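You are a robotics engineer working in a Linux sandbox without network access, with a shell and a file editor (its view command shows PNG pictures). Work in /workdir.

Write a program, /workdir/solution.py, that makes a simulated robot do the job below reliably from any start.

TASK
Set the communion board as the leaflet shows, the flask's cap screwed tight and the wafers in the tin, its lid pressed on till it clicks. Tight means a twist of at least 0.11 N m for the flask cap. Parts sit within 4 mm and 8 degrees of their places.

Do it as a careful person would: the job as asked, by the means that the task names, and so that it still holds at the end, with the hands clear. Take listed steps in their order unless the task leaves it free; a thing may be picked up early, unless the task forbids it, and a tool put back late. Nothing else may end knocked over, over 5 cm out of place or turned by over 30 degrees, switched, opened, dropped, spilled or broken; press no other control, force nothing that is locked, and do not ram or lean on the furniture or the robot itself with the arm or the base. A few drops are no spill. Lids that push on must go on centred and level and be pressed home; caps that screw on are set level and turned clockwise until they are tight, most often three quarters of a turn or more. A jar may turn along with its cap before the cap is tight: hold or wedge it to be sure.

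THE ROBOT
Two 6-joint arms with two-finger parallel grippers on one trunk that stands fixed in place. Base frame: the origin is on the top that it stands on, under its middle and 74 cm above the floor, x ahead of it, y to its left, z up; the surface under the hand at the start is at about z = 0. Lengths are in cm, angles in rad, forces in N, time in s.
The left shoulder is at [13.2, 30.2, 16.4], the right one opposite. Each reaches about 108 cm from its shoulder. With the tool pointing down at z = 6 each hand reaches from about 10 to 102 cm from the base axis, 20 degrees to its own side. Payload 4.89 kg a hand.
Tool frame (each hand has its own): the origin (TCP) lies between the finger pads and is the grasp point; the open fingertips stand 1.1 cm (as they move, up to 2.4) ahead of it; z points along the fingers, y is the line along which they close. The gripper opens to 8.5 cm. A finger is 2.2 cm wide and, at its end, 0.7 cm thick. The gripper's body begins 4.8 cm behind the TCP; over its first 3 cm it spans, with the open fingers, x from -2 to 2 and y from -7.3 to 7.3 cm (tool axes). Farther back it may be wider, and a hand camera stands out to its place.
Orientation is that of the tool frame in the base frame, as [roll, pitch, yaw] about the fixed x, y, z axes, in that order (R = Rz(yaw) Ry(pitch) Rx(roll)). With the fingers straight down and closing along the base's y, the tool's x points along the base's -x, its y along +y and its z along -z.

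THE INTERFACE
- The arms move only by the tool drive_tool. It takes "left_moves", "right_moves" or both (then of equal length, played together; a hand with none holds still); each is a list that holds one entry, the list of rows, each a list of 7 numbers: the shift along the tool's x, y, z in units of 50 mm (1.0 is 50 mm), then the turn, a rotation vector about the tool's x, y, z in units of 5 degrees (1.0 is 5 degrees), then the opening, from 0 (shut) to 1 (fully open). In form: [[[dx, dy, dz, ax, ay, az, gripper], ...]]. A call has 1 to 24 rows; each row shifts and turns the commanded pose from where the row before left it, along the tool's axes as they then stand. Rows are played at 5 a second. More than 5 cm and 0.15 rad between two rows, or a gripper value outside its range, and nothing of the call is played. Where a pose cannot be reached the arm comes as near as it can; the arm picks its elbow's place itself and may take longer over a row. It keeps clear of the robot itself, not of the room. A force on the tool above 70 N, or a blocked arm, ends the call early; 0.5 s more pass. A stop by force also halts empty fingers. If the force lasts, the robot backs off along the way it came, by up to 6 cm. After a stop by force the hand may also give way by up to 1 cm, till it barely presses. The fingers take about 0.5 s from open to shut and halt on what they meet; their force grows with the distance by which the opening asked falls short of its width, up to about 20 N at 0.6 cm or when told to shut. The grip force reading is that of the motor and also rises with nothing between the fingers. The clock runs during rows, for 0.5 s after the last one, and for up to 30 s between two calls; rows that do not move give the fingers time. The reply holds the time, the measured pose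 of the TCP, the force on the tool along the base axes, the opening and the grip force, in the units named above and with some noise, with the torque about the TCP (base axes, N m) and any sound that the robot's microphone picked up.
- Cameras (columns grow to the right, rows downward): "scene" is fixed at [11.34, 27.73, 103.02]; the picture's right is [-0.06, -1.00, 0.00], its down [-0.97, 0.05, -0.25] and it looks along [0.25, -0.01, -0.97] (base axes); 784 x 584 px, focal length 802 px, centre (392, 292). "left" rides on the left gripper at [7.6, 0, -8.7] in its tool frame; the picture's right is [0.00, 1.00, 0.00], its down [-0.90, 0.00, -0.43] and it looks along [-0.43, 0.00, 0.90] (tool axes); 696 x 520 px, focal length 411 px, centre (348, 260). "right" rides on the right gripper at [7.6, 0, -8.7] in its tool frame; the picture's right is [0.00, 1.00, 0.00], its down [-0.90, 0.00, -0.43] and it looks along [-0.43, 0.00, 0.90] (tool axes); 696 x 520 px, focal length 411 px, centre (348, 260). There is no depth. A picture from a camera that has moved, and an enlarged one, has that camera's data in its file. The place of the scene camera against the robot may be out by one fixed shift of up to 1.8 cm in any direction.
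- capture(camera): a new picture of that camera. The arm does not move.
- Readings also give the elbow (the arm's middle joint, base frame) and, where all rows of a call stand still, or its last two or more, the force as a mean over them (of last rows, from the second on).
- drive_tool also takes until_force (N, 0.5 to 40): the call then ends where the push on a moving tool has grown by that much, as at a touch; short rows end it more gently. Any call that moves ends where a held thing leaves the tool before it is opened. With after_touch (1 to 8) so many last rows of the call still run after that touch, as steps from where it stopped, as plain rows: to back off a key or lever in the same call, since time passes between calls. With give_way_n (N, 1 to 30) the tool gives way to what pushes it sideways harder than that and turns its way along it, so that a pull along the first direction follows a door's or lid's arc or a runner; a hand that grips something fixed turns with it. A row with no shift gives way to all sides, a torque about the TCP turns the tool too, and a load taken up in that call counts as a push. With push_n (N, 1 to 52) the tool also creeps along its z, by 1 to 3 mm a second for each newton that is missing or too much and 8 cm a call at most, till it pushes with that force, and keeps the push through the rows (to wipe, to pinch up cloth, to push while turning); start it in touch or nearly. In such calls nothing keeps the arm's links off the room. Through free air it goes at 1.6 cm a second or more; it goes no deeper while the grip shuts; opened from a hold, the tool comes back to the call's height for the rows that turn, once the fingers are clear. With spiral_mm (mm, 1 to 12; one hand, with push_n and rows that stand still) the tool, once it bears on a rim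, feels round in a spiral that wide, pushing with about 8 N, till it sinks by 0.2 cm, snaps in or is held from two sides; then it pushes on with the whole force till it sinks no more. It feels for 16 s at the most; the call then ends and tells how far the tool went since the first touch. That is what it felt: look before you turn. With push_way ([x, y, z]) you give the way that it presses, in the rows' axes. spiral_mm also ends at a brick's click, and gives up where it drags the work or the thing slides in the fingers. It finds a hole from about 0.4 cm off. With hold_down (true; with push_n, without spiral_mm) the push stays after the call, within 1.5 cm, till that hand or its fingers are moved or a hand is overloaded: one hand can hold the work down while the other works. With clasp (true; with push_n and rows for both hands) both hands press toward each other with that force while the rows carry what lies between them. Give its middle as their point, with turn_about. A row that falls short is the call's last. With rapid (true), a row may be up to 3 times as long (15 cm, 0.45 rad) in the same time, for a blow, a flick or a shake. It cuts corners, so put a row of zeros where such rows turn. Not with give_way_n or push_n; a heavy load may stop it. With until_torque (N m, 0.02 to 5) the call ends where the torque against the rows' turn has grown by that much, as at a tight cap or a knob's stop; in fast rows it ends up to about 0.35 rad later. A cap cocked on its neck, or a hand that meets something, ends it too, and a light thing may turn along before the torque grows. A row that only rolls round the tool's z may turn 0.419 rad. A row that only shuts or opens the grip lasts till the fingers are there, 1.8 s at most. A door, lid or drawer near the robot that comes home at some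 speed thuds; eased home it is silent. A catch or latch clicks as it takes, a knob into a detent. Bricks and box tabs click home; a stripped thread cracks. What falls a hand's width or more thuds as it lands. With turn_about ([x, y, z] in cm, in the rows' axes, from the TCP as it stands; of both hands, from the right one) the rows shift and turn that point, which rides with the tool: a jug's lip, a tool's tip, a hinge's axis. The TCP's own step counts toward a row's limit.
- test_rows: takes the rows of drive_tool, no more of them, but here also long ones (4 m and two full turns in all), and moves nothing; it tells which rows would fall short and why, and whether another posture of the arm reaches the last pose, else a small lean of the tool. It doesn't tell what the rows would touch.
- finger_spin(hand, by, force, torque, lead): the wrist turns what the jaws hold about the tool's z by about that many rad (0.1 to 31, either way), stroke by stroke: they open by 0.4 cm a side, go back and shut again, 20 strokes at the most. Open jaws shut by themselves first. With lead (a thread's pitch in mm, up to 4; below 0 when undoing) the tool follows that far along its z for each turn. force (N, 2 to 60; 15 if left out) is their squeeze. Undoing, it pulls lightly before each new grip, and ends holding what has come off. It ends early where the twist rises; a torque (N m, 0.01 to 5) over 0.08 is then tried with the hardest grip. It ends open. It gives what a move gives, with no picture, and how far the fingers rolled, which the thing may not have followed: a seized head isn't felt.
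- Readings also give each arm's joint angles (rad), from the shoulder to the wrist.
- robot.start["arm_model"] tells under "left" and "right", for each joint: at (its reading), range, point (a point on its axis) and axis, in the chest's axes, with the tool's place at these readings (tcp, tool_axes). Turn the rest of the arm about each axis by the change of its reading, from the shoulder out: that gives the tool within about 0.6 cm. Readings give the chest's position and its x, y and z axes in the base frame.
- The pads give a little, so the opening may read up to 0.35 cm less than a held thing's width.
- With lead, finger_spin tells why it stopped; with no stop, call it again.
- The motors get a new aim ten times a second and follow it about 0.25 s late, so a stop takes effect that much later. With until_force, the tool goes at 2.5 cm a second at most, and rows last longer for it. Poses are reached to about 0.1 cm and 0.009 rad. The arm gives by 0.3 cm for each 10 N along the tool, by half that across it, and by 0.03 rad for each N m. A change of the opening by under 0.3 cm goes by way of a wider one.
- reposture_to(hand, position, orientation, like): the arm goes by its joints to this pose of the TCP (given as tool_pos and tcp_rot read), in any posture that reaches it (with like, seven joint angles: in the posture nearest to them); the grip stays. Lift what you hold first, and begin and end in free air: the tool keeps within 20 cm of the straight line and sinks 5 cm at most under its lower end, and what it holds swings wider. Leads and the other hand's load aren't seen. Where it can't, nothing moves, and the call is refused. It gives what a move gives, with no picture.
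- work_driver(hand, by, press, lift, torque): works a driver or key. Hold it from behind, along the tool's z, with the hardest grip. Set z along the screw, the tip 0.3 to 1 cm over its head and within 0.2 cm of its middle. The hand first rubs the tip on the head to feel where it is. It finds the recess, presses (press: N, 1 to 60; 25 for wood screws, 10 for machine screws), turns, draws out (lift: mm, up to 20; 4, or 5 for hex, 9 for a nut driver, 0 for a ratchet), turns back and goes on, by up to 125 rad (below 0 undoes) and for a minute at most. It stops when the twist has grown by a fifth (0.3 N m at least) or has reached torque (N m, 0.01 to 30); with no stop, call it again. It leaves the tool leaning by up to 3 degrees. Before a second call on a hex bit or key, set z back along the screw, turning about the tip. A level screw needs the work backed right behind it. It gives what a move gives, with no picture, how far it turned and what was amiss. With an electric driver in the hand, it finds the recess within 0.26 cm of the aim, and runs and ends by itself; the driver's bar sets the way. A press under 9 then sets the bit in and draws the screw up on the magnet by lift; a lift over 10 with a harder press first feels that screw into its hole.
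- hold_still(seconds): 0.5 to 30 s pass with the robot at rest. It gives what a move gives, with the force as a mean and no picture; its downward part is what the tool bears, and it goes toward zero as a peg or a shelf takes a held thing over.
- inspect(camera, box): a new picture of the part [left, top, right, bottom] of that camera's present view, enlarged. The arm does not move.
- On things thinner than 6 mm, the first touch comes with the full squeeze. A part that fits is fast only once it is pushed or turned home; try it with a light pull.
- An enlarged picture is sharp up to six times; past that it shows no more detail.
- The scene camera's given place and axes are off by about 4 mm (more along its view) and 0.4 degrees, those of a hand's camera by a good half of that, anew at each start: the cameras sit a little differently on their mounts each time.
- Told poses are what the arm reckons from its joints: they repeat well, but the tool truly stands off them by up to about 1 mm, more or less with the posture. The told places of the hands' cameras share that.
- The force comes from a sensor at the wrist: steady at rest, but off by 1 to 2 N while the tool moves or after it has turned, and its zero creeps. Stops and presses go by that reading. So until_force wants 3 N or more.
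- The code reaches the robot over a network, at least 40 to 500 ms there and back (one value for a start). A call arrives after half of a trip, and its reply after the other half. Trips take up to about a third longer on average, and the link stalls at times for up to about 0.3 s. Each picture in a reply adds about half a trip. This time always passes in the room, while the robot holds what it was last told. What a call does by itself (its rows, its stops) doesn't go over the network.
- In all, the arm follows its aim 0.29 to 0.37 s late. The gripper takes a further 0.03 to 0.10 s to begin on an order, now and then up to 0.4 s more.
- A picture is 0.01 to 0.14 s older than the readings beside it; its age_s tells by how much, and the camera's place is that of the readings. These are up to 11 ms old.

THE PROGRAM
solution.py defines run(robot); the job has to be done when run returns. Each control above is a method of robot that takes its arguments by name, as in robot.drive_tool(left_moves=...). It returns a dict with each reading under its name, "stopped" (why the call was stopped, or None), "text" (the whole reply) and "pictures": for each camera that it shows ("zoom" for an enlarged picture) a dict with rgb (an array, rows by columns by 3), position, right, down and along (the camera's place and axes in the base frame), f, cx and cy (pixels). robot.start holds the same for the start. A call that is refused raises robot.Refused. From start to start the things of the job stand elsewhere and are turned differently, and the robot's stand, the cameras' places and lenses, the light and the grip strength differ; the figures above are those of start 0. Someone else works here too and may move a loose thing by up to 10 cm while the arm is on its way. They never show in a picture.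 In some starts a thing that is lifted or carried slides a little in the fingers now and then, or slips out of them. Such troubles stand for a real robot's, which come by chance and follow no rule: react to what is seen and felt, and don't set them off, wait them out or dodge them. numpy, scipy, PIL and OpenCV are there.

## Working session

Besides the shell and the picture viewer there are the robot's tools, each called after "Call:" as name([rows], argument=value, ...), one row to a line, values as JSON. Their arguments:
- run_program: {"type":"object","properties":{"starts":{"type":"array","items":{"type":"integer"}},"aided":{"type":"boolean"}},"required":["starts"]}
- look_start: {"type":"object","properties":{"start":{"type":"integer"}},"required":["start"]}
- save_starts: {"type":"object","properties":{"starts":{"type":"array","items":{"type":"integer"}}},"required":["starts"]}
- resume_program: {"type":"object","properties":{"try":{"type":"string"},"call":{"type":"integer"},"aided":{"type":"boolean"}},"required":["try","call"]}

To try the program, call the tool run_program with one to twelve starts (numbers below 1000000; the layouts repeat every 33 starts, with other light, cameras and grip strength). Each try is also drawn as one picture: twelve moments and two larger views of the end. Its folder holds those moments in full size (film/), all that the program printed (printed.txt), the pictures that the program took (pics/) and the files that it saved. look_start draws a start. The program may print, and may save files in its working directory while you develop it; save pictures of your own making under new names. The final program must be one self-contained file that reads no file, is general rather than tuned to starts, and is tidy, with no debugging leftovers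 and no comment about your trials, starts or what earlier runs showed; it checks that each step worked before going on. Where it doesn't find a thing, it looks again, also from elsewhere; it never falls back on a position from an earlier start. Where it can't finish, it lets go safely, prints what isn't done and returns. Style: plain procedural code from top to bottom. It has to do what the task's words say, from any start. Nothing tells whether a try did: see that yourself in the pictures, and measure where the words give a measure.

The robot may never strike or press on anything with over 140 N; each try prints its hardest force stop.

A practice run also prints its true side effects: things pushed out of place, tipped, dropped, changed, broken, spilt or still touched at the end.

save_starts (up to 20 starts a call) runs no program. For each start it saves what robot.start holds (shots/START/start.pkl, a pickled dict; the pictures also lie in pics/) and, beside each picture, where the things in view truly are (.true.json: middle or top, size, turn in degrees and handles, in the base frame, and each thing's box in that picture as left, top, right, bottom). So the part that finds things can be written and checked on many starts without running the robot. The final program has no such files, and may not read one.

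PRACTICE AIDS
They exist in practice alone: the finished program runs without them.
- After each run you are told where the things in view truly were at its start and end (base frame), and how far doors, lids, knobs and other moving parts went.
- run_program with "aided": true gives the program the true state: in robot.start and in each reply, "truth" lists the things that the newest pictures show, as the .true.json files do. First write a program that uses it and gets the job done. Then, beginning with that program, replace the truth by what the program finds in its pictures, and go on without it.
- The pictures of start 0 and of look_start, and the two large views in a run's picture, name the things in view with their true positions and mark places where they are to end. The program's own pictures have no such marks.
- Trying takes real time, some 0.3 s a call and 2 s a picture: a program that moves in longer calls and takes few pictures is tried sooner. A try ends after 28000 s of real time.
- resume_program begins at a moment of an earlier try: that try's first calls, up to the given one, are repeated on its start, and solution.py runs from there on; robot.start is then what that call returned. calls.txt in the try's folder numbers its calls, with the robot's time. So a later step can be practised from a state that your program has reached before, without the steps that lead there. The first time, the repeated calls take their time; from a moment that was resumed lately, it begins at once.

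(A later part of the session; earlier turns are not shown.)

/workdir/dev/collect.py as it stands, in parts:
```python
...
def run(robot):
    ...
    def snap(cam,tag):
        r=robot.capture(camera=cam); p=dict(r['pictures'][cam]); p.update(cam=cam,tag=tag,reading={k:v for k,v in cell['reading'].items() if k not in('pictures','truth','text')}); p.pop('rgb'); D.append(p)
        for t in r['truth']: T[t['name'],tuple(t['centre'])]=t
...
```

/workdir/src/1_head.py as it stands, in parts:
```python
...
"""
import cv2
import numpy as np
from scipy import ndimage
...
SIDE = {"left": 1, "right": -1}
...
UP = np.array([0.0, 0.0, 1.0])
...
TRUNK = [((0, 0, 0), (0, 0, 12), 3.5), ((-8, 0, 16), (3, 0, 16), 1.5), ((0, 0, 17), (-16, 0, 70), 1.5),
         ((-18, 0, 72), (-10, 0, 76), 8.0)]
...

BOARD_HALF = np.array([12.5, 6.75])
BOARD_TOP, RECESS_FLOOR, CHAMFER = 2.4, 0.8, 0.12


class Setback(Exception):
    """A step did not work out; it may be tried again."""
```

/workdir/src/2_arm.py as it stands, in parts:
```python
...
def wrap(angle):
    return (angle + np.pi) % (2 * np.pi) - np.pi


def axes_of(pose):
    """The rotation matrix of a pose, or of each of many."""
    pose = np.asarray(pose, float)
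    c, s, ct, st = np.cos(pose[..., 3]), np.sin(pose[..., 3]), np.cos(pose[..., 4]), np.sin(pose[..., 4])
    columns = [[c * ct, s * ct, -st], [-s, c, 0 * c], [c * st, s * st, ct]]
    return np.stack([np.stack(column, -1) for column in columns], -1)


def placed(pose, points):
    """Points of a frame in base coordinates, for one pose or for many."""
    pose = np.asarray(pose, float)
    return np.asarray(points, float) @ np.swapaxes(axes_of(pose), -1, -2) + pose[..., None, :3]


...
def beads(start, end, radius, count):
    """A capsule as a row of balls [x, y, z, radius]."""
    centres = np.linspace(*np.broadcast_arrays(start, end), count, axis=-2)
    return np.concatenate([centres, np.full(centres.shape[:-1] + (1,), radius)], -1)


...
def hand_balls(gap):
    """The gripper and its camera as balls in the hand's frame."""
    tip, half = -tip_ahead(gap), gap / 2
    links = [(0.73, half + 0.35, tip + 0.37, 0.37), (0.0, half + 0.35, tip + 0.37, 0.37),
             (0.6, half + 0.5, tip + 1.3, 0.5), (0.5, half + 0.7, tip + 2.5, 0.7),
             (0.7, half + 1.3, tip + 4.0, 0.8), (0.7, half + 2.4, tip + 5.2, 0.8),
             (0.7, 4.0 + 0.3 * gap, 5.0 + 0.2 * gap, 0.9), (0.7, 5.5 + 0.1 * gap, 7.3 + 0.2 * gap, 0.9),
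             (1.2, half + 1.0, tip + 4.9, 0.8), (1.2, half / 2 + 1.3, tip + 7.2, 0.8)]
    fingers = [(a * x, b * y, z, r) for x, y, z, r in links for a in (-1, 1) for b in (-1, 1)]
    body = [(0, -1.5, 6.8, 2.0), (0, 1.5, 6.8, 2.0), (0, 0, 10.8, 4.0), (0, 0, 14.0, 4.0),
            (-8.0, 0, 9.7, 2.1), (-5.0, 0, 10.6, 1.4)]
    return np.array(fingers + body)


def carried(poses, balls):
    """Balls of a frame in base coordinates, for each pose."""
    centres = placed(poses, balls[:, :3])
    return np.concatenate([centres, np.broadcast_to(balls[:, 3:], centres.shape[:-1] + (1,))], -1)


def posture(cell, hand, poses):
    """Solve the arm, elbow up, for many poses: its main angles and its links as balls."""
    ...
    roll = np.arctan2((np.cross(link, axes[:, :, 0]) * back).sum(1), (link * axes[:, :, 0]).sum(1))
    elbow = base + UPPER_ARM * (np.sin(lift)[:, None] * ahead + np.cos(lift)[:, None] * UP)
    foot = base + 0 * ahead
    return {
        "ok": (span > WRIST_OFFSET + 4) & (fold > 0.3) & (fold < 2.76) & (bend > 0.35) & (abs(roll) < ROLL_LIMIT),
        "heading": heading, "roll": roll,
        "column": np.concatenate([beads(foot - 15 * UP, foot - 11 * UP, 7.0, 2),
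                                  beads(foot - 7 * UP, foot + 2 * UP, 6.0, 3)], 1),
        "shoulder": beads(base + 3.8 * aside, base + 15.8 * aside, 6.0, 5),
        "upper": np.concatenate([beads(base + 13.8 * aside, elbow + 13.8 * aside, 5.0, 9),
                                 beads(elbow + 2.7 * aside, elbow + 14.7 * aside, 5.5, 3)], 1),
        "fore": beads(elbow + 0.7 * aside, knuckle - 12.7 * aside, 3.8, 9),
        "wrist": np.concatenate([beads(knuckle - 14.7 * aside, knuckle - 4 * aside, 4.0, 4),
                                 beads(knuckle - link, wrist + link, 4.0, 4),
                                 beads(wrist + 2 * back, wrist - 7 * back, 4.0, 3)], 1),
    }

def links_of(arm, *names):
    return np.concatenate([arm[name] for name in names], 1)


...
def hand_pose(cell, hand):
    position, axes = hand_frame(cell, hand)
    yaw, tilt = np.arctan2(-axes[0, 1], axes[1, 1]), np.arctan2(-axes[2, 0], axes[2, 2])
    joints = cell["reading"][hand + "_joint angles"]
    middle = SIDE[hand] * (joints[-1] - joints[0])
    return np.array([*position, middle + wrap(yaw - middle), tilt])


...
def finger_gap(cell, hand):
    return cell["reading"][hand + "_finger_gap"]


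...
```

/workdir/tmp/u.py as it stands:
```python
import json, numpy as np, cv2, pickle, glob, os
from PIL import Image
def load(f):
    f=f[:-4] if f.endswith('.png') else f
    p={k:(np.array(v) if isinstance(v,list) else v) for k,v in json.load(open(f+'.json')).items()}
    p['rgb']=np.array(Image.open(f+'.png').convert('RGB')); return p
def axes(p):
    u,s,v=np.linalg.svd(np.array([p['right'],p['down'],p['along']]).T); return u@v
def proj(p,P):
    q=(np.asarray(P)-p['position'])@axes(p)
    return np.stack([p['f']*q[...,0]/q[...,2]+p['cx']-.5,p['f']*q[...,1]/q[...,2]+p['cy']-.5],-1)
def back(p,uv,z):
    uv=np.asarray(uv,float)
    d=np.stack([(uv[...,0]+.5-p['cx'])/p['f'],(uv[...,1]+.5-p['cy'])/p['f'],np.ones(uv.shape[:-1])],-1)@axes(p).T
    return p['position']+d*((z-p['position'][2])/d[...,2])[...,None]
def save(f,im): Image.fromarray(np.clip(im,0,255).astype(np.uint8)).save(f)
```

View /workdir/tmp/a.png

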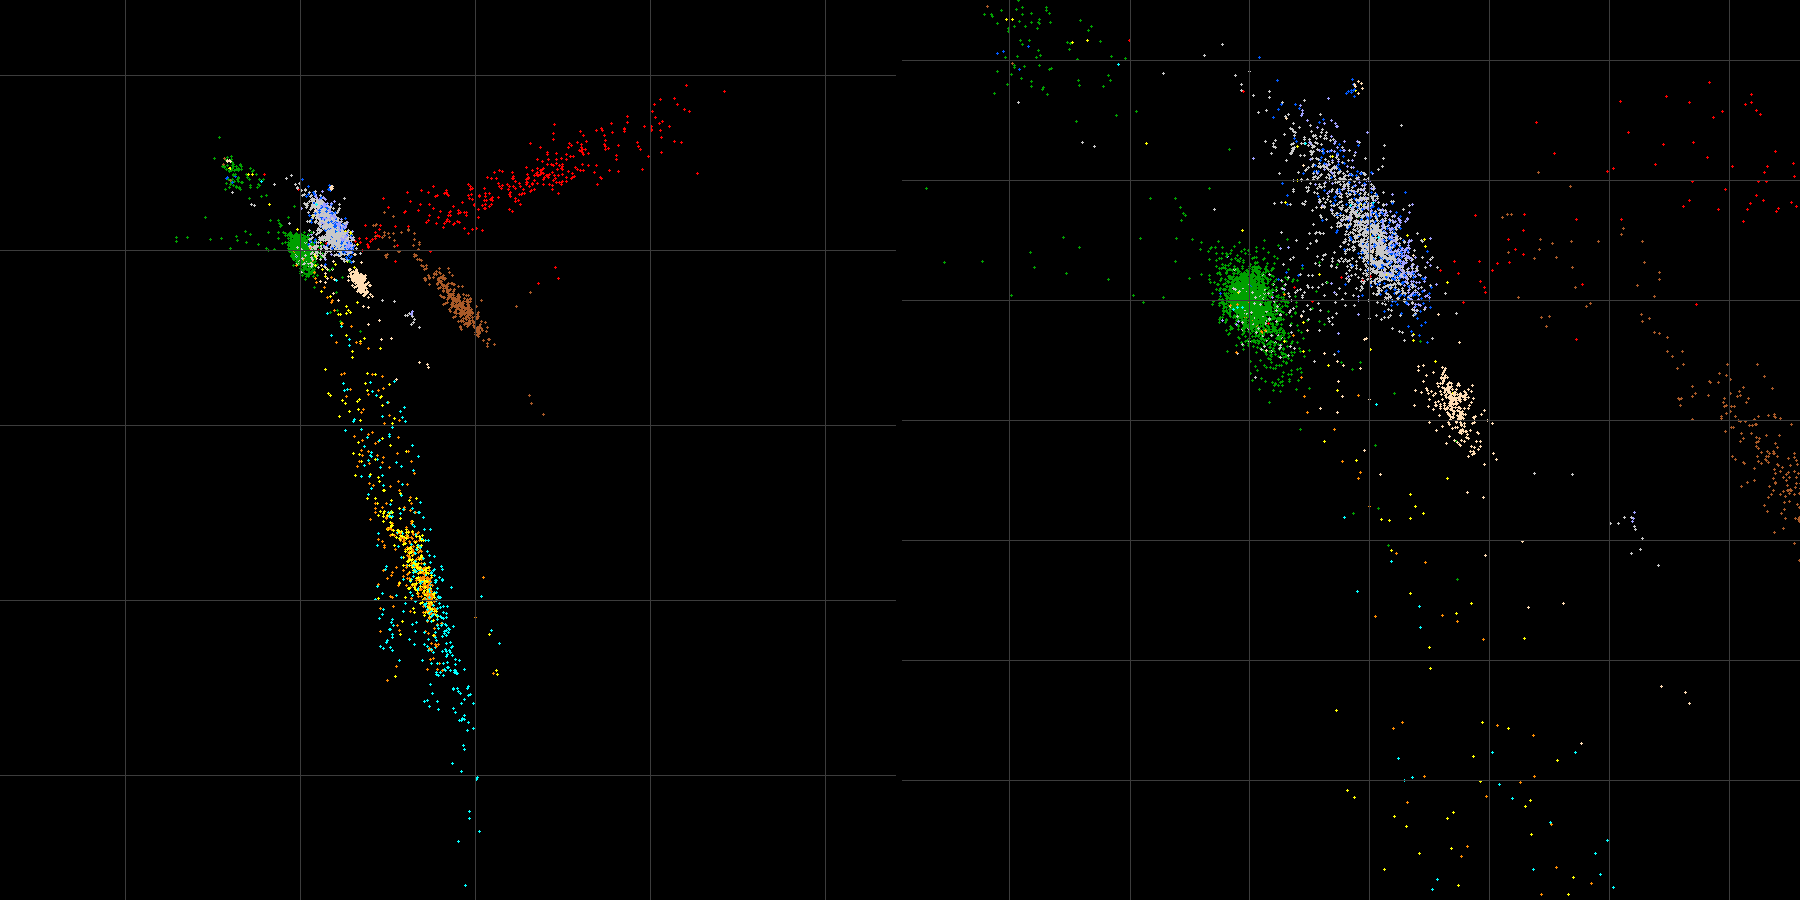

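```bash
cd /workdir && python3 - <<'E'
s=open('src/1_head.py').read()
i=s.index('BOARD_HALF'); j=s.index('class Setback')
s=s[:i]+'''BOARD_TOP, RECESS_FLOOR, CHAMFER = 2.4, 0.8, 0.12
# Round recesses in the board's frame: u, v, radius at the top.  The cross has a square one: u, v, half sizes.
CUP_PLACES = [(-8.4, -4.2), (-2.8, -4.2), (2.8, -4.2), (8.4, -4.2)]
ROUND_RECESSES = [(-9.2, 3.0, 1.97), (1.6, 3.0, 1.77), (8.8, 3.0, 2.47)] + [(u, v, 1.52) for u, v in CUP_PLACES]
SQUARE_RECESS = (-4.2, 3.0, 1.36, 1.05)

# cones: bottom, top, radius at each.  boxes: bottom, top, half sizes.  rings: lines on the surface, radius and height.
KIT = {
    "board": {"colour": "wood", "boxes": [(0, BOARD_TOP, 12.5, 6.75)]},
    "flask": {"colour": "red", "cones": [(0, 5.0, 1.8, 1.8), (5.0, 6.5, 1.8, 0.95), (6.5, 7.8, 0.95, 0.95)]},
    "cap": {"colour": "gold", "cones": [(0, 1.6, 1.35, 1.35)]},
    "tin": {"colour": "silver", "cones": [(0, 2.0, 2.3, 2.3), (2.0, 2.5, 2.55, 2.55), (2.5, 3.0, 2.3, 2.3)],
            "rings": [(2.0, 3.0)]},
    "wafers": {"colour": "cream", "cones": [(0, 3.3, 1.7, 1.7)]},
    "lid": {"colour": "gold", "cones": [(0, 1.8, 2.63, 2.63)]},
    "plate": {"colour": "silver", "cones": [(0, 2.4, 1.6, 1.6), (2.4, 3.3, 2.9, 2.9)], "rings": [(2.7, 3.3)]},
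    "cross": {"colour": "gold", "boxes": [(0, 2.0, 1.2, 0.9), (7.2, 8.2, 2.2, 0.3), (2.0, 10.5, 0.5, 0.3)]},
    "cup": {"colour": "silver", "cones": [(0, 3.8, 1.2, 1.6)], "rings": [(1.5, 3.8)]},
}

# Each colour is a stretch in (log red/green, log blue/green), taken against the table top's, and a width.
COLOURS = {
    "table": ((-0.015, 0.025), (0.03, -0.06), 0.04),
    "silver": ((0.03, 0.16), (0.13, 0.0), 0.06),
    "cream": ((0.16, -0.08), (0.21, -0.17), 0.045),
    "wood": ((0.33, 0.02), (0.6, -0.32), 0.1),
    "red": ((0.28, 0.07), (1.3, 0.45), 0.13),
    "gold": ((0.12, -0.3), (0.5, -1.8), 0.15),
}


'''+s[j:]
s=s.replace('import cv2\n','from functools import lru_cache\n\nimport cv2\n')
open('src/1_head.py','w').write(s)
E
cat > src/3_shapes.py <<'E'


# ---------------------------------------------------------------- shapes of the kit

def blocks_of(kind):
    return KIT[kind].get("cones") or KIT[kind]["boxes"]


def is_round(kind):
    return "cones" in KIT[kind]


def height_of(kind):
    return max(block[1] for block in blocks_of(kind))


def radius_of(kind):
    return max(max(block[2:]) for block in blocks_of(kind))


def middle_of(kind, pose):
    return placed(pose, [[0, 0, height_of(kind) / 2]])[..., 0, :]


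def distance_to(kind, pose, points):
    """How far points lie outside a thing, taken as solid; negative inside."""
    x, y, z = np.moveaxis((points - pose[:3]) @ axes_of(pose), -1, 0)
    nearest = np.inf
    for bottom, top, one, two in blocks_of(kind):
        beyond = [np.maximum(bottom - z, z - top)]
        if is_round(kind):
            beyond.append(np.hypot(x, y) - np.interp(z, [bottom, top], [one, two]))
        else:
            beyond += [abs(x) - one, abs(y) - two]
        outside = np.sqrt(sum(np.maximum(part, 0) ** 2 for part in beyond))
        nearest = np.minimum(nearest, outside + np.minimum(np.max(beyond, 0), 0))
    return nearest


def edge_rows(points, along, one, two, sharp=1.0):
    """Edge samples as rows: point, direction, the normals of the faces that meet there, and whether it is a crease."""
    rows = np.concatenate(np.broadcast_arrays(points, along, one, two), -1).reshape(-1, 12)
    return np.column_stack([rows, np.full(len(rows), sharp)])


def spokes(count=36, turn=0.0):
    angles = (np.arange(count) + turn) * 2 * np.pi / count
    return np.stack([np.cos(angles), np.sin(angles), 0 * angles], -1)


def box_edges(middle, half):
    rows = []
    for a, b, c in (np.roll(np.eye(3), turn, 0) for turn in range(3)):
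        run = np.linspace(-1, 1, int(np.clip(half @ a * 6, 2, 40)) + 2)[1:-1, None] * a
        rows += [edge_rows(middle + (run + p * b + q * c) * half, a, p * b, q * c) for p in (-1, 1) for q in (-1, 1)]
    return np.concatenate(rows)


@lru_cache(None)
def edges_of(kind):
    """Every line of a thing that can show in a picture."""
    out, around, rows = spokes(), spokes(turn=9), []
    for bottom, top, one, two in blocks_of(kind):
        if not is_round(kind):
            rows.append(box_edges((bottom + top) / 2 * UP, np.array([one, two, (top - bottom) / 2])))
            continue
        low, high, slope = one * out + bottom * UP, two * out + top * UP, (one - two) / (top - bottom) * UP
        side = np.linspace(low, high, int((top - bottom) / 0.35) + 2)[1:-1]
        rows += [edge_rows(low, around, out + slope, -UP), edge_rows(high, around, out + slope, UP),
                 edge_rows(side, high - low, spokes(turn=-0.5) + slope, spokes(turn=0.5) + slope, 0.0)]
    rows += [edge_rows(radius * out + z * UP, around, UP, UP) for radius, z in KIT[kind].get("rings", [])]
    if kind == "board":
        for down in (0, CHAMFER):
            rows += [edge_rows((radius - down) * out + [u, v, BOARD_TOP - down], around, UP, UP)
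                     for u, v, radius in ROUND_RECESSES]
            square = box_edges([*SQUARE_RECESS[:2], BOARD_TOP - down], np.append(np.subtract(SQUARE_RECESS[2:], down), 0))
            rows.append(square[square[:, 8] + square[:, 11] > 0])
    return np.concatenate(rows)


@lru_cache(None)
def core_of(kind):
    """Points spread through a thing."""
    radius = radius_of(kind)
    points = np.random.default_rng(0).uniform([-radius, -radius, 0], [radius, radius, height_of(kind)], (4000, 3))
    return points[distance_to(kind, np.zeros(5), points) < -0.15][:48]
E
cat > src/4_see.py <<'E'


# ---------------------------------------------------------------- pictures

def robot_balls(cell):
    """The whole robot as it now stands."""
    balls = [beads(a, b, r + 1.5, 16) for a, b, r in TRUNK]
    for hand in SIDE:
        pose = hand_pose(cell, hand)
        balls += [links_of(posture(cell, hand, pose[None]), "column", "shoulder", "upper", "fore", "wrist")[0],
                  carried(pose, hand_balls(finger_gap(cell, hand)))]
    return np.concatenate(balls)


def free_range(cell, view, shape):
    """For each pixel, how far the camera sees before the robot is in the way."""
    rows, columns = np.mgrid[1.5:shape[0]:4, 1.5:shape[1]:4]
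    rays = np.dstack([columns - view["centre"][0], rows - view["centre"][1], np.full(rows.shape, view["f"])])
    rays = np.float32(rays @ view["axes"].T / np.linalg.norm(rays, axis=-1, keepdims=True))
    reach = np.full(rows.shape, 999, np.float32)
    for *centre, radius in robot_balls(cell):
        offset = np.float32(centre - view["position"])
        away = np.linalg.norm(offset)
        if away > radius + 3:
            hit = rays @ offset > np.sqrt(away ** 2 - radius ** 2)
            reach[hit] = np.minimum(reach[hit], away)
    reach = cv2.morphologyEx(reach, cv2.MORPH_OPEN, cv2.getStructuringElement(cv2.MORPH_ELLIPSE, (11, 11)))
    return cv2.resize(reach, shape[::-1], interpolation=cv2.INTER_NEAREST)


def table_tint(cell, camera, tint, bright):
    """The colour in which this camera shows the table top: the commonest green of its pictures so far."""
    red, blue = tint[::3, ::3][bright[::3, ::3]].T
    green = (0.6 * red + 0.4 * blue < -0.05) & (blue < 0.06)
    counts, ticks, _ = np.histogram2d(red[green], blue[green], np.arange(-0.35, 0.15, 0.005))
    cell["greens"][camera] = cell["greens"].get(camera, 0) + ndimage.gaussian_filter(counts, 3)
    return ticks[list(np.unravel_index(cell["greens"][camera].argmax(), counts.shape))] + 0.0025


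def view_of(cell, camera, picture):
    """Work a picture up into what the finders use: colour masks, edges and the camera's place."""
    turn, _, back = np.linalg.svd(np.array([picture["right"], picture["down"], picture["along"]], float).T)
    view = {"camera": camera, "told": (np.array(picture["position"], float), turn @ back), "f": picture["f"],
            "centre": np.array([picture["cx"], picture["cy"]]) - 0.5}
    view = remounted(view, cell["mount"].get(camera, np.zeros(6)))
    rgb = np.asarray(picture["rgb"], np.float32)
    view["range"] = free_range(cell, view, rgb.shape[:2])

    soft = np.log(cv2.GaussianBlur(rgb, (0, 0), 1.2) + 8)
    tint, bright = soft[..., ::2] - soft[..., 1:2], soft.max(-1) > np.log(36)
    red, blue = np.moveaxis(tint - np.float32(table_tint(cell, camera, tint, bright)), -1, 0)
    for name, ((r0, b0), (r1, b1), width) in COLOURS.items():
        share = np.clip(((red - r0) * (r1 - r0) + (blue - b0) * (b1 - b0)) / ((r1 - r0) ** 2 + (b1 - b0) ** 2), 0, 1)
        near = (red - r0 - share * (r1 - r0)) ** 2 + (blue - b0 - share * (b1 - b0)) ** 2 < width ** 2
        view[name] = np.uint8(near & bright)

    shade = np.log(cv2.GaussianBlur(rgb, (0, 0), 0.7) + 20)
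    view["shade"] = np.dstack([shade.mean(-1), shade[..., 0] - shade[..., 1], 0.7 * (shade[..., 2] - shade[..., 1])])
    gx, gy = (cv2.Sobel(view["shade"], -1, *order, scale=1 / 8) for order in ((1, 0), (0, 1)))
    xx, yy, xy = (cv2.GaussianBlur((a * b).sum(-1), (0, 0), 1.2) for a, b in ((gx, gx), (gy, gy), (gx, gy)))
    view["grain"] = np.dstack([xx - yy, 2 * xy]) / (xx + yy + 0.03 ** 2)[..., None]
    return view


def remounted(view, fix):
    """The same view with the camera shifted and turned a little on its mount."""
    position, axes = view["told"]
    return dict(view, position=position + axes @ fix[:3], axes=axes @ Rotation.from_rotvec(fix[3:]).as_matrix())


def take_view(cell, camera):
    return view_of(cell, camera, cell["robot"].capture(camera=camera)["pictures"][camera])


def project(view, points):
    seen = (points - view["position"]) @ view["axes"]
    return view["f"] * seen[..., :2] / np.maximum(seen[..., 2:], 0.5) + view["centre"]


def sample(image, pixels):
    """Values of an image at a table of pixels; zero outside it."""
    return cv2.remap(image, np.float32(np.clip(pixels, -9, 9999)), None, cv2.INTER_LINEAR)


def in_sight(view, points):
    """Which of a table of points lie in the picture and are not hidden by the robot."""
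    return sample(view["range"], project(view, points)) > np.linalg.norm(points - view["position"], axis=-1)


# ---------------------------------------------------------------- matching shapes to pictures

def outline(view, kind, pose, others=()):
    """The lines of a thing that show in a view: points in its own frame, and their normals in the picture."""
    rows = edges_of(kind)
    sight = (view["position"] - pose[:3]) @ axes_of(pose) - rows[:, :3]
    one, two = (sight * rows[:, 6:9]).sum(1) > 0, (sight * rows[:, 9:12]).sum(1) > 0
    rows = rows[np.where(rows[:, 12] > 0, one | two, one ^ two)]
    points = placed(pose, rows[:, :3])
    sight = view["position"] - points
    rays = points + np.geomspace(0.3, 11, 14)[:, None, None] * sight / np.linalg.norm(sight, axis=1, keepdims=True)
    shown = np.ones(len(rows), bool)
    for blocker, place in [(other["kind"], other["pose"]) for other in others] + [(kind, pose)]:
        shown &= distance_to(blocker, place, rays).min(0) > -0.04
    rows, points = rows[shown], points[shown]
    along = project(view, placed(pose, rows[:, :3] + 0.01 * rows[:, 3:6])) - project(view, points)
    return rows[:, :3], along[:, ::-1] * [1, -1] / (np.linalg.norm(along, axis=1, keepdims=True) + 1e-9)


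def likeness(views, kind, pose, shifts=np.zeros((1, 3)), others=()):
    """How well edges and colour agree with a thing at this pose plus each shift, and how well it is in sight."""
    total, weight = np.zeros(len(shifts)), np.zeros(len(shifts))
    core = placed(pose, core_of(kind)) + shifts[:, None]
    for view in views:
        if not in_sight(view, core[:, ::8]).any():
            continue
        points, normals = outline(view, kind, pose, others)
        if len(points) < 8:
            continue
        points = placed(pose, points) + shifts[:, None]
        shown, core_shown = in_sight(view, points), in_sight(view, core)
        grain = sample(view["grain"], project(view, points))
        agree = grain[..., 0] * (normals[:, 0] ** 2 - normals[:, 1] ** 2) + grain[..., 1] * 2 * normals.prod(1)
        edges = (agree * shown).sum(1) / (shown.sum(1) + 1)
        colour = (sample(view[KIT[kind]["colour"]], project(view, core)) * core_shown).sum(1) / (core_shown.sum(1) + 1)
        sharpness = min(1.5, view["f"] / np.linalg.norm(pose[:3] - view["position"]) / 10)
        worth = shown.mean(1) ** 2 * sharpness ** 2
        total += worth * edges * np.clip(colour / 0.6, 0, 1)
        weight += worth
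    return total / (weight + 0.05), weight


def nearest_edges(view, kind, pose, reach, others):
    """Pair a thing's outline with the edges found within reach (pixels) across it."""
    points, normals = outline(view, kind, pose, others)
    if len(points) == 0:
        return points, normals, normals, np.zeros(0)
    pixels, shown = project(view, placed(pose, points)), in_sight(view, placed(pose, points)[None])[0]
    steps = np.arange(-reach - 1, reach + 1.1, 0.5)
    across = pixels[:, None] + steps[:, None] * normals[:, None]
    shown &= sample(view["range"], across).min(1) > 0
    profile = sum(sample(view["shade"], across + aside * normals[:, None, ::-1] * [1, -1]) for aside in (-1.5, 0, 1.5))
    slope = np.linalg.norm(profile[:, 2:] - profile[:, :-2], axis=-1) / 3
    before, here, after, steps = slope[:, :-2], slope[:, 1:-1], slope[:, 2:], steps[2:-2]
    merit = ((here > before) & (here >= after)) * here ** 2 / (here ** 2 + 0.04 ** 2) * np.exp(-(steps / reach) ** 2)
    best = np.arange(len(points)), merit.argmax(1)
    offset = (steps + 0.25 * (after - before) / np.maximum(2 * here - before - after, 1e-6))[best]
    keep = shown & (merit[best] > 0.05)
    return points[keep], normals[keep], (pixels + offset[:, None] * normals)[keep], merit[best][keep]


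def fit(layout, start, spread, reaches=(6, 4, 2.5, 1.5, 1.5), others=()):
    """Adjust values, each expected within its spread, till outlines lie on the edges in the pictures.

    layout(values) lists (view, kind, pose).
    """
    start, spread = np.array(start, float), np.array(spread, float)
    values = start.copy()
    for reach in reaches:
        pairs = [nearest_edges(view, kind, pose, reach, others) for view, kind, pose in layout(values)]
        merit = np.concatenate([pair[3] for pair in pairs])
        misses = [np.concatenate([((project(view, placed(pose, points)) - found) * normals).sum(1)
                                  for (view, _, pose), (points, normals, found, _) in zip(layout(trial), pairs)])
                  for trial in [values, *(values + 0.01 * np.diag(spread))]]
        slopes, step = (np.array(misses[1:]) - misses[0]) / 0.01, np.zeros(len(values))
        for _ in range(4):
            weighted = slopes * merit / (1 + ((misses[0] + step @ slopes) / (0.4 * reach)) ** 2) / 4
            step = -np.linalg.solve(weighted @ slopes.T + np.eye(len(values)),
                                    weighted @ misses[0] + (values - start) / spread)
        values = values + step * spread
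    return values


def fit_pose(views, kind, pose, spread=(1, 1, 0.001, 0.2, 0.001), **options):
    """Refine a thing's pose; by default it only slides and turns on what it stands on."""
    return fit(lambda values: [(view, kind, values) for view in views], pose, spread, **options)


# ---------------------------------------------------------------- finding things

def ground_grid(low, high, step, z):
    x, y = np.meshgrid(np.arange(low[0], high[0], step), np.arange(low[1], high[1], step), indexing="ij")
    return np.dstack([x, y, np.full(x.shape, z)])


def share_of(views, colour, points):
    """For a table of points, in what share of the views that see them they show this colour."""
    shown = [in_sight(view, points) for view in views]
    hits = sum(sample(view[colour], project(view, points)) * seen for view, seen in zip(views, shown))
    return hits / np.maximum(sum(shown), 1)


def find_board(views, others=()):
    """The board's pose and how well it matches."""
    grid = ground_grid(*WORK_AREA, 0.5, BOARD_TOP)
    evidence = np.float32(share_of(views, "wood", grid) - share_of(views, "table", grid))
    patch, guesses = ground_grid((-15, -15), (15.1, 15.1), 0.5, 1.2), []
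    for yaw in np.arange(0, np.pi, np.pi / 60):
        stencil = np.clip(0.5 - 2 * distance_to("board", np.array([0, 0, 0, yaw, 0]), patch), 0, 1)
        cover = cv2.filter2D(evidence, -1, np.float32(stencil), borderType=cv2.BORDER_CONSTANT)
        guesses.append((cover.max(), *grid.reshape(-1, 3)[cover.argmax(), :2], yaw))
    _, x, y, yaw = max(guesses)
    poses = [fit_pose(views, "board", [x, y, 0, yaw + turn, 0], reaches=(12, 8, 5, 3, 2), others=others)
             for turn in (0, np.pi)]
    scores = [likeness(views, "board", pose, others=others)[0][0] for pose in poses]
    return poses[np.argmax(scores)], max(scores)


def candidates(views, kind, rest, low, high, count=8):
    """The likeliest poses of a part that rests at this height and tilt within an area: (score, weight, pose)."""
    level, tilt = rest
    upright_round = is_round(kind) and abs(np.sin(tilt)) < 0.01
    yaws = [0.0] if upright_round else np.arange(0, np.pi if tilt == 0 else 2 * np.pi, np.pi / 12)
    grid = ground_grid(low, high, 0.25, middle_of(kind, np.array([0, 0, level, 0, tilt]))[2])
    lifted = grid + 0.4 * abs(np.cos(tilt)) * height_of(kind) * UP * is_round(kind)
    spots = grid[share_of(views, KIT[kind]["colour"], lifted) > 0.4]
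    tiles, guesses = (spots[:, :2] // 6) @ [1, 100], []
    for tile in np.unique(tiles):
        group = spots[tiles == tile]
        for yaw in yaws:
            pose = np.array([0, 0, level, yaw, tilt])
            pose[:3] += group.mean(0) - middle_of(kind, pose)
            scores = likeness(views, kind, pose, group - group.mean(0))[0]
            guesses += [(scores[index], group[index], pose + [*(group[index] - group.mean(0)), 0, 0])
                        for index in np.argsort(-scores)[:12] if scores[index] > 0.15]
    taken, found = [], []
    for _, spot, pose in sorted(guesses, key=lambda guess: -guess[0]):
        if len(taken) < count and all(np.linalg.norm(spot - other) > 2 for other in taken):
            taken.append(spot)
            near = [view for view in views if in_sight(view, spot[None, None])[0, 0]] or views
            pose = fit_pose(near, kind, pose, reaches=(4, 2.5, 1.5))
            score, weight = likeness(views, kind, pose)
            found.append((score[0], weight[0], pose))
    return sorted(found, key=lambda entry: -entry[0])
E
sed -i 's/^BOARD_TOP, RECESS_FLOOR/WORK_AREA = (np.array([-10.0, -20.0]), np.array([72.0, 76.0]))\nBOARD_TOP, RECESS_FLOOR/; /from scipy.optimize/d' src/1_head.py
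cat > tmp/ds.py <<'E'
import sys,time; sys.path.insert(0,'tmp')
import u as U, glob, pickle, json
import numpy as np
np.set_printoptions(precision=3,suppress=True,linewidth=200)
for f in sorted(glob.glob('src/[1-9]_*.py')): exec(compile(open(f).read(),f,'exec'))
NAME={'communion cup':'cup','juice flask':'flask','wafer pack':'wafers','footed plate':'plate','brass cross':'cross','flask cap':'cap','tin lid':'lid','bread tin':'tin','communion board':'board'}
def mkcell(s):
    st=pickle.load(open(f'shots/{s%33}/start.pkl','rb'))
    return dict(robot=None,reading=st,heard='',gap={h:8.5 for h in SIDE},base={h:np.add(st['arm_model'][h]['point'][0],st['chest position']) for h in SIDE},greens={},mount={})
def truth(T):
    return [dict(kind=NAME[t['name']],pose=np.array([*t['centre'][:2],0,np.radians(t['yaw']),0])) for t in T if t['name'] in NAME]
def dataset(s):
    D,T=pickle.load(open(f'runs/013_start{s}/data.pkl','rb')); cell=mkcell(s)
    fs=[f for f in sorted(glob.glob(f'runs/013_start{s}/pics/*.png')) if '000_' not in f]; V=[]
    for d,f in zip(D,fs):
        d['rgb']=U.load(f)['rgb']; cell['reading']=d['reading']
        v=view_of(cell,d['cam'],d); v.update(tag=d['tag'],rgb=d['rgb'],file=f); V.append(v)
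    return cell,V,truth(T)
def draw(v,things,k=2,mask=True,occl=False):
    im=v['rgb'].astype(float); im=(im/255)**.7*255
    if mask: im[v['range']<900]=im[v['range']<900]*.6+[60,0,60]
    im=cv2.resize(im.astype(np.uint8),None,fx=k,fy=k,interpolation=cv2.INTER_CUBIC)
    for t in things:
        p,n=outline(v,t['kind'],t['pose'],[o for o in things if o is not t] if occl else ())
        for q in project(v,placed(t['pose'],p)):
            if abs(q).max()<2000: cv2.circle(im,tuple(int(round(a)) for a in (q+.5)*k-.5),1,(0,255,255),-1)
    return im
def crop(v,t,things=None,k=4,size=400,**kw):
    c=(project(v,middle_of(t['kind'],t['pose']))+.5)*k
    return cv2.getRectSubPix(draw(v,things or [t],k,**kw),(size,size),tuple(np.round(c)+.5))
def sheet(ims,cols,f='tmp/a.png'):
    h=max(i.shape[0] for i in ims); w=max(i.shape[1] for i in ims)
    W=np.zeros((h*-(-len(ims)//cols),w*cols,3),np.uint8)
    for i,m in enumerate(ims): W[h*(i//cols):,w*(i%cols):][:m.shape[0],:m.shape[1]]=m
    U.save(f,W)
E
cat > tmp/t1.py <<'E'
exec(open('tmp/ds.py').read())
M={}
for s in (2,3,4,8,12,14):
    t0=time.time(); cell,V,T=dataset(s); t1=time.time()
    b=[t for t in T if t['kind']=='board']
    S=[v for v in V if v['tag']=='survey' and v['camera']=='right']
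    pose,sc=find_board(S[:3]); print(s,'board',pose,sc,[x['pose'] for x in b],'t/view %.2f find %.2f'%((t1-t0)/len(V),time.time()-t1))
    for h in ('right','left'):
        C=[v for v in V if v['tag']=='calib' and v['camera']==h]
        if not C: continue
        for extra in ([],[v for v in V if v['tag']=='survey' and v['camera']==h]):
            t1=time.time()
            x=fit(lambda x:[(remounted(v,x[5:]),'board',x[:5]) for v in C+extra],[*pose,0,0,0,0,0,0],[1,1,.1,.1,.001,.3,.3,.3,.006,.006,.006],reaches=(14,10,6,4,2.5,1.5,1.5,1.5))
            print('  ',h,len(C+extra),x[:4],x[5:8],np.degrees(x[8:]),np.array([likeness([remounted(v,x[5:])],'board',x[:5])[0][0] for v in C]),'%.1f'%(time.time()-t1))
        M[s,h]=x
        print('      per view',[ (fit_pose([remounted(v,x[5:])],'board',x[:5],spread=(1,1,.2,.1,.001),reaches=(3,2,1.5))-x[:5])[:3].round(2).tolist() for v in C])
pickle.dump(M,open('tmp/mounts.pkl','wb'))
sheet([draw(remounted(v,x[5:]),[dict(kind='board',pose=x[:5])]) for v in C[1:2]],1)
E
python3 tmp/t1.py
```

```text
2 board [30.33  16.818 -0.     4.681 -0.   ] 0.7336643851121198 [array([30.2  , 17.   ,  0.   , -1.606,  0.   ])] t/view 0.13 find 0.31
   right 3 [30.138 16.978 -0.039  4.677] [ 0.113  0.018 -0.367] [-0.202  0.089  0.003] [0.835 0.796 0.837] 0.1
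   right 10 [30.14  16.978 -0.096  4.678] [ 0.111  0.043 -0.307] [-0.083  0.104 -0.075] [0.835 0.795 0.837] 0.4
      per view [[-0.01, -0.01, -0.02], [-0.0, 0.01, -0.01], [0.01, -0.0, -0.0]]
3 board [22.12  14.745  0.     1.45  -0.   ] 0.8304128062314035 [array([22.1  , 14.9  ,  0.   ,  1.449,  0.   ])] t/view 0.16 find 0.39
   right 3 [22.085 14.906  0.009  1.451] [0.134 0.127 0.146] [-0.068 -0.028 -0.044] [0.833 0.82  0.849] 0.2
   right 10 [22.084 14.906 -0.032  1.448] [0.18  0.159 0.194] [ 0.056 -0.15   0.067] [0.832 0.819 0.848] 0.5
      per view [[0.01, -0.0, -0.04], [0.0, 0.0, -0.0], [0.0, 0.0, 0.01]]
   left 3 [22.085 14.688  0.023  1.451] [-0.013  0.071  0.298] [0.131 0.144 0.071] [0.833 0.83  0.819] 0.2
   left 7 [22.087 14.69   0.024  1.451] [0.023 0.113 0.294] [0.23  0.063 0.032] [0.832 0.831 0.818] 0.4
      per view [[0.0, -0.0, 0.02], [0.0, 0.0, -0.01], [0.01, -0.0, -0.01]]
4 board [30.905 15.879  0.     4.74  -0.   ] 0.7840626781172471 [array([31.   , 16.   ,  0.   , -1.536,  0.   ])] t/view 0.12 find 0.37
   right 3 [30.904 16.053  0.     4.741] [0.027 0.131 0.069] [-0.098  0.002 -0.013] [0.817 0.799 0.842] 0.1
   right 9 [30.905 16.054 -0.001  4.74 ] [0.049 0.185 0.081] [ 0.037 -0.058  0.041] [0.817 0.8   0.842] 0.4
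      per view [[-0.01, -0.01, -0.0], [0.0, 0.01, -0.02], [0.01, -0.0, -0.0]]
8 board [21.585 20.315  0.     0.018 -0.   ] 0.7972080181613933 [array([21.6  , 20.   ,  0.   ,  0.017,  0.   ])] t/view 0.13 find 0.39
   right 3 [21.526 20.021  0.034  0.016] [ 0.016 -0.031  0.319] [0.072 0.02  0.007] [0.856 0.833 0.866] 0.2
   right 9 [21.531 20.024  0.003  0.02 ] [-0.017  0.032  0.362] [ 0.263  0.129 -0.209] [0.853 0.832 0.864] 0.5
      per view [[-0.01, -0.0, -0.01], [-0.0, 0.01, -0.01], [-0.0, -0.0, -0.01]]
   left 3 [21.486 19.922 -0.019  0.012] [-0.04   0.1   -0.069] [ 0.023 -0.025  0.004] [0.866 0.83  0.854] 0.2
   left 7 [21.488 19.922 -0.021  0.018] [-0.073  0.132 -0.067] [ 0.096  0.102 -0.352] [0.866 0.83  0.854] 0.3
      per view [[0.0, -0.01, 0.0], [-0.01, -0.0, -0.01], [0.01, 0.01, 0.0]]
12 board [19.815  9.484  0.     1.975  0.   ] 0.8242585030539759 [array([19.5  ,  9.7  ,  0.   ,  1.972,  0.   ])] t/view 0.13 find 0.37
   right 3 [19.394  9.696 -0.     1.975] [0.259 0.135 0.13 ] [-0.138  0.255  0.067] [0.838 0.833 0.853] 0.2
   right 9 [19.395  9.7   -0.013  1.974] [0.294 0.179 0.141] [-0.021  0.171  0.077] [0.837 0.832 0.852] 0.5
      per view [[0.01, -0.0, -0.0], [-0.0, -0.01, 0.01], [-0.0, 0.0, 0.0]]
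   left 3 [19.407  9.572  0.001  1.977] [ 0.262 -0.109  0.009] [ 0.   -0.06 -0.07] [0.778 0.766 0.776] 0.2
   left 7 [19.407  9.571  0.     1.974] [ 0.276 -0.102  0.009] [ 0.016 -0.111  0.067] [0.779 0.766 0.776] 0.4
      per view [[0.01, -0.0, -0.0], [-0.02, -0.0, 0.02], [0.0, 0.01, -0.01]]
14 board [20.646 10.855  0.     3.029  0.   ] 0.81236790668125 [array([20.4  , 10.8  ,  0.   ,  3.037,  0.   ])] t/view 0.13 find 0.34
   right 3 [20.469 10.687  0.001  3.028] [ 0.166  0.023 -0.035] [ 0.152  0.034 -0.041] [0.795 0.818 0.821] 0.2
   right 9 [20.472 10.689 -0.003  3.029] [ 0.191  0.078 -0.021] [ 0.297 -0.016 -0.116] [0.792 0.813 0.823] 0.4
      per view [[0.01, -0.01, -0.04], [-0.01, -0.0, 0.0], [-0.01, 0.01, -0.02]]
   left 3 [20.551 10.704 -0.016  3.03 ] [ 0.102 -0.001 -0.114] [ 0.105 -0.051 -0.049] [0.85  0.842 0.865] 0.2
   left 7 [20.553 10.701 -0.016  3.03 ] [ 0.125  0.07  -0.109] [ 0.276 -0.102 -0.071] [0.851 0.841 0.865] 0.4
      per view [[0.0, -0.0, 0.0], [-0.0, 0.01, -0.01], [0.01, 0.0, 0.0]]
```

View /workdir/tmp/a.png

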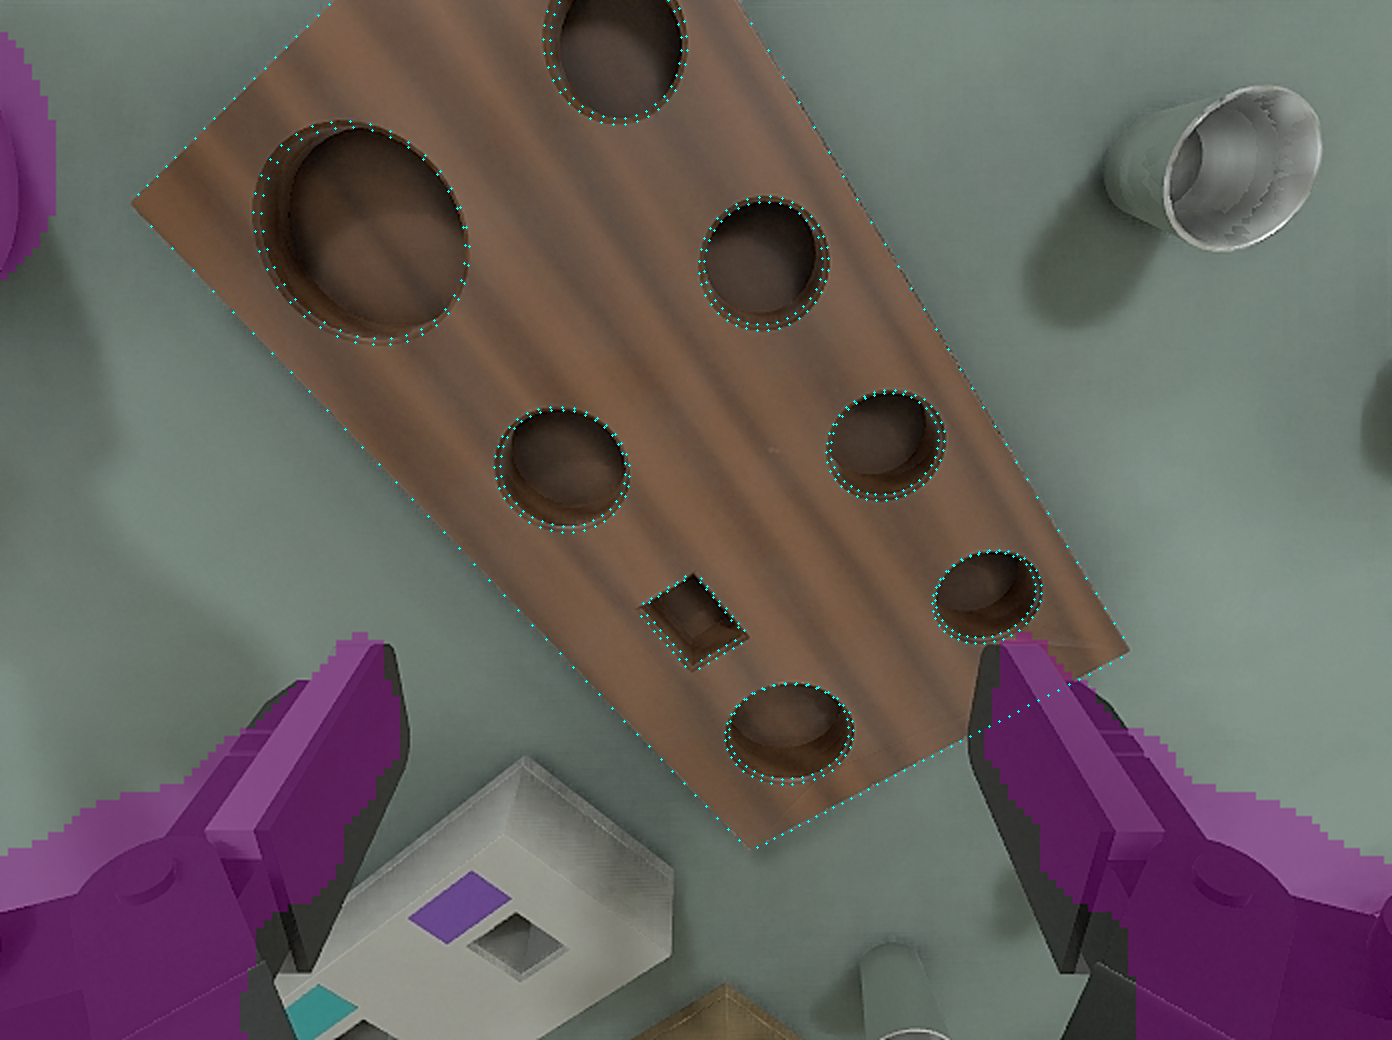

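```bash
cd /workdir && python3 - <<'E'
s=open('src/2_arm.py').read()
s=s.replace('''    links = [(0.73, half + 0.35, tip + 0.37, 0.37), (0.0, half + 0.35, tip + 0.37, 0.37),
             (0.6, half + 0.5, tip + 1.3, 0.5), (0.5, half + 0.7, tip + 2.5, 0.7),
             (0.7, half + 1.3, tip + 4.0, 0.8), (0.7, half + 2.4, tip + 5.2, 0.8),
             (0.7, 4.0 + 0.3 * gap, 5.0 + 0.2 * gap, 0.9), (0.7, 5.5 + 0.1 * gap, 7.3 + 0.2 * gap, 0.9),
             (1.2, half + 1.0, tip + 4.9, 0.8), (1.2, half / 2 + 1.3, tip + 7.2, 0.8)]
''','''    links = [(0.75, half + 0.32, tip + along, 0.4) for along in (0.37, 1.3, 2.3, 3.3)]
    links += [(0.0, half + 0.32, tip + 0.37, 0.4), (0.5, half + 0.7, tip + 2.3, 0.7),
              (0.7, half + 1.3, tip + 4.0, 0.8), (0.7, half + 2.4, tip + 5.2, 0.8),
              (0.7, 4.0 + 0.3 * gap, 5.0 + 0.2 * gap, 0.9), (0.7, 5.5 + 0.1 * gap, 7.3 + 0.2 * gap, 0.9),
              (1.2, half + 1.0, tip + 4.9, 0.8), (1.2, half / 2 + 1.3, tip + 7.2, 0.8)]
''')
open('src/2_arm.py','w').write(s)
E
cat >> tmp/ds.py <<'E'
def calibrated(s):
    cell,V,T=dataset(s); M=pickle.load(open('tmp/mounts.pkl','rb'))
    V=[remounted(v,M[s,v['camera']][5:]) if (s,v['camera']) in M else v for v in V]
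    return cell,V,T
E
cat > tmp/t2.py <<'E'
exec(open('tmp/ds.py').read())
for s in (2,3,4,8,12,14):
    cell,V,T=calibrated(s)
    S=[v for v in V if v['camera']=='right']
    print(s,len(S))
    for k in list(KIT)[1:]:
        t0=time.time(); c=candidates(S,k,(0,0),*WORK_AREA); tr=[t['pose'] for t in T if t['kind']==k]
        o=[];f=[]
        for sc,w,p in c:
            d=min([np.linalg.norm(p[:2]-q[:2]) for q in tr]+[99])
            if d<1.5: o.append('%.2f/%.1f e%.2f'%(sc,w,d)+(' %.1f°'%np.degrees(wrap(2*(p[3]-tr[0][3]))/2) if k=='cross' else ''))
            else: f.append('%.2f/%.1f(%d,%d)'%(sc,w,*p[:2]))
        print('  %-6s'%k,len(tr),o,'FALSE',f[:3],'%.1fs'%(time.time()-t0))
E
python3 tmp/t2.py | tr -d "'"
```

```text
2 10
  flask  1 [0.46/5.4 e0.03] FALSE [0.17/2.3(55,19), 0.17/0.8(59,48), 0.16/0.9(69,22)] 1.5s
  cap    1 [0.75/9.8 e0.08] FALSE [0.55/0.7(0,64), 0.39/5.9(17,31), 0.33/1.1(68,32)] 0.5s
  tin    1 [0.72/5.1 e0.07] FALSE [0.52/3.7(43,45), 0.28/1.6(54,7), 0.26/0.6(64,-10)] 5.2s
  wafers 1 [0.71/3.0 e0.13] FALSE [] 0.3s
  lid    1 [0.78/3.5 e0.10] FALSE [0.17/7.5(14,19)] 0.7s
  plate  1 [0.78/3.6 e0.08] FALSE [0.40/5.0(44,35), 0.36/0.4(64,-10), 0.30/0.8(67,-3)] 4.1s
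  cross  1 [0.64/4.1 e0.09 -0.4°] FALSE [] 4.7s
  cup    4 [0.60/5.6 e0.05, 0.58/4.4 e0.03, 0.55/6.6 e0.08, 0.50/5.7 e0.06] FALSE [0.40/4.9(44,35), 0.30/2.5(53,23), 0.29/1.6(53,5)] 4.2s
3 10
  flask  1 [0.45/3.6 e0.08] FALSE [0.22/0.9(70,22), 0.18/0.8(59,48)] 1.5s
  cap    1 [0.81/4.1 e0.03] FALSE [0.43/5.6(45,17), 0.33/1.1(69,32), 0.31/3.6(27,49)] 0.5s
  tin    1 [0.73/5.7 e0.03] FALSE [0.53/1.7(51,52), 0.30/1.6(54,7), 0.28/0.3(67,-11)] 4.7s
  wafers 1 [0.71/4.3 e0.06] FALSE [] 0.3s
  lid    1 [0.83/3.3 e0.09] FALSE [0.13/4.2(41,40)] 0.3s
  plate  1 [0.73/1.6 e0.08] FALSE [0.48/5.4(27,35), 0.37/0.4(65,-10), 0.33/0.8(68,-3)] 2.8s
  cross  1 [0.60/3.7 e0.02 2.2°] FALSE [] 2.8s
  cup    4 [0.66/7.1 e0.08, 0.65/3.7 e0.04, 0.64/5.5 e0.13, 0.42/4.0 e0.08] FALSE [0.40/5.8(27,34), 0.29/0.7(66,-10), 0.28/1.6(53,5)] 2.7s
4 9
  flask  1 [0.52/4.7 e0.18] FALSE [0.19/0.9(70,24), 0.17/0.7(59,50)] 0.9s
  cap    1 [0.81/6.9 e0.07] FALSE [0.45/2.6(23,43), 0.30/9.9(18,15), 0.29/1.2(69,34)] 0.4s
  tin    1 [0.58/2.4 e0.13] FALSE [0.51/3.3(37,43), 0.27/1.7(54,8), 0.27/0.3(67,-11)] 4.0s
  wafers 1 [0.77/5.9 e0.12] FALSE [0.19/0.8(68,11), 0.15/0.8(69,-5)] 0.3s
  lid    1 [0.85/8.2 e0.08] FALSE [] 0.3s
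  plate  1 [0.74/3.3 e0.03] FALSE [0.36/0.4(64,-10), 0.34/2.3(5,27), 0.32/0.8(67,-3)] 3.0s
  cross  1 [0.60/1.6 e0.09 -2.2°] FALSE [0.17/0.6(20,47)] 3.3s
  cup    4 [0.64/8.5 e0.12, 0.60/5.1 e0.12, 0.55/5.2 e0.16, 0.52/0.6 e0.32] FALSE [0.33/2.3(5,27), 0.28/3.5(53,24), 0.28/0.9(63,-9)] 3.2s
8 9
  flask  1 [0.51/4.1 e0.08] FALSE [0.18/0.6(60,53), 0.16/0.9(69,30)] 1.2s
  cap    1 [0.82/6.6 e0.08] FALSE [0.55/0.3(0,69), 0.42/3.9(43,37), 0.33/3.8(30,43)] 0.5s
  tin    1 [0.59/5.8 e0.08] FALSE [0.51/2.0(40,57), 0.29/2.1(54,11), 0.27/0.8(71,-1)] 4.5s
  wafers 1 [0.54/0.6 e0.07] FALSE [0.19/0.3(56,-14), 0.18/0.8(67,2)] 0.4s
  lid    1 [0.83/3.7 e0.08] FALSE [0.18/4.2(31,41), 0.15/0.1(0,68), 0.14/6.9(38,19)] 0.5s
  plate  1 [0.71/1.9 e0.08] FALSE [0.33/0.8(67,3), 0.33/1.9(30,-8), 0.32/5.6(18,33)] 4.3s
  cross  1 [0.62/3.0 e0.07 0.2°] FALSE [] 5.6s
  cup    4 [0.66/4.0 e0.17, 0.62/4.4 e0.10, 0.58/4.4 e0.07, 0.32/1.1 e0.14] FALSE [0.31/1.4(60,0), 0.31/1.7(55,0), 0.31/2.5(53,28)] 3.6s
12 9
  flask  1 [0.44/3.6 e0.13] FALSE [] 1.4s
  cap    1 [0.82/4.3 e0.07] FALSE [0.46/5.2(31,27), 0.32/5.5(19,30), 0.32/4.6(20,32)] 0.5s
  tin    1 [0.68/2.2 e0.18] FALSE [0.55/2.8(41,46), 0.28/2.0(49,2), 0.25/0.3(48,-15)] 6.1s
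  wafers 1 [0.71/3.1 e0.16] FALSE [0.27/0.8(70,5), 0.17/0.4(48,75), 0.15/0.6(48,72)] 0.5s
  lid    1 [0.79/4.3 e0.05] FALSE [] 0.3s
  plate  1 [0.80/2.7 e0.09] FALSE [0.40/2.2(20,42), 0.34/0.3(48,-15), 0.26/1.6(25,-14)] 4.7s
  cross  1 [0.58/3.6 e0.07 0.2°] FALSE [] 3.8s
  cup    4 [0.65/3.4 e0.10, 0.62/6.2 e0.09, 0.46/3.3 e0.13, 0.42/3.3 e0.22] FALSE [0.43/0.7(71,11), 0.39/2.3(20,42), 0.29/0.3(23,-18)] 4.6s
14 9
  flask  1 [0.49/5.5 e0.12] FALSE [0.21/0.9(70,22)] 1.3s
  cap    1 [0.67/2.9 e0.23] FALSE [0.34/1.0(69,31), 0.32/2.5(41,49), 0.25/3.3(35,41)] 0.5s
  tin    1 [0.75/4.7 e0.03] FALSE [0.45/1.5(50,52), 0.29/1.6(54,7), 0.24/0.3(66,-11)] 5.2s
  wafers 1 [0.74/4.6 e0.09] FALSE [0.21/0.8(68,-5), 0.20/0.5(53,61)] 0.7s
  lid    1 [0.67/3.3 e0.14] FALSE [0.22/2.7(13,33)] 0.4s
  plate  1 [0.71/1.2 e0.10] FALSE [0.51/4.6(34,28), 0.33/0.4(65,-10), 0.30/0.8(67,-3)] 3.7s
  cross  1 [0.66/2.2 e0.02 -0.4°] FALSE [0.23/2.3(41,47)] 3.5s
  cup    4 [0.63/8.7 e0.05, 0.62/4.6 e0.10, 0.61/3.2 e0.05, 0.45/2.9 e0.09] FALSE [0.36/4.4(34,27), 0.27/1.6(53,5), 0.27/0.9(69,32)] 3.7s
```

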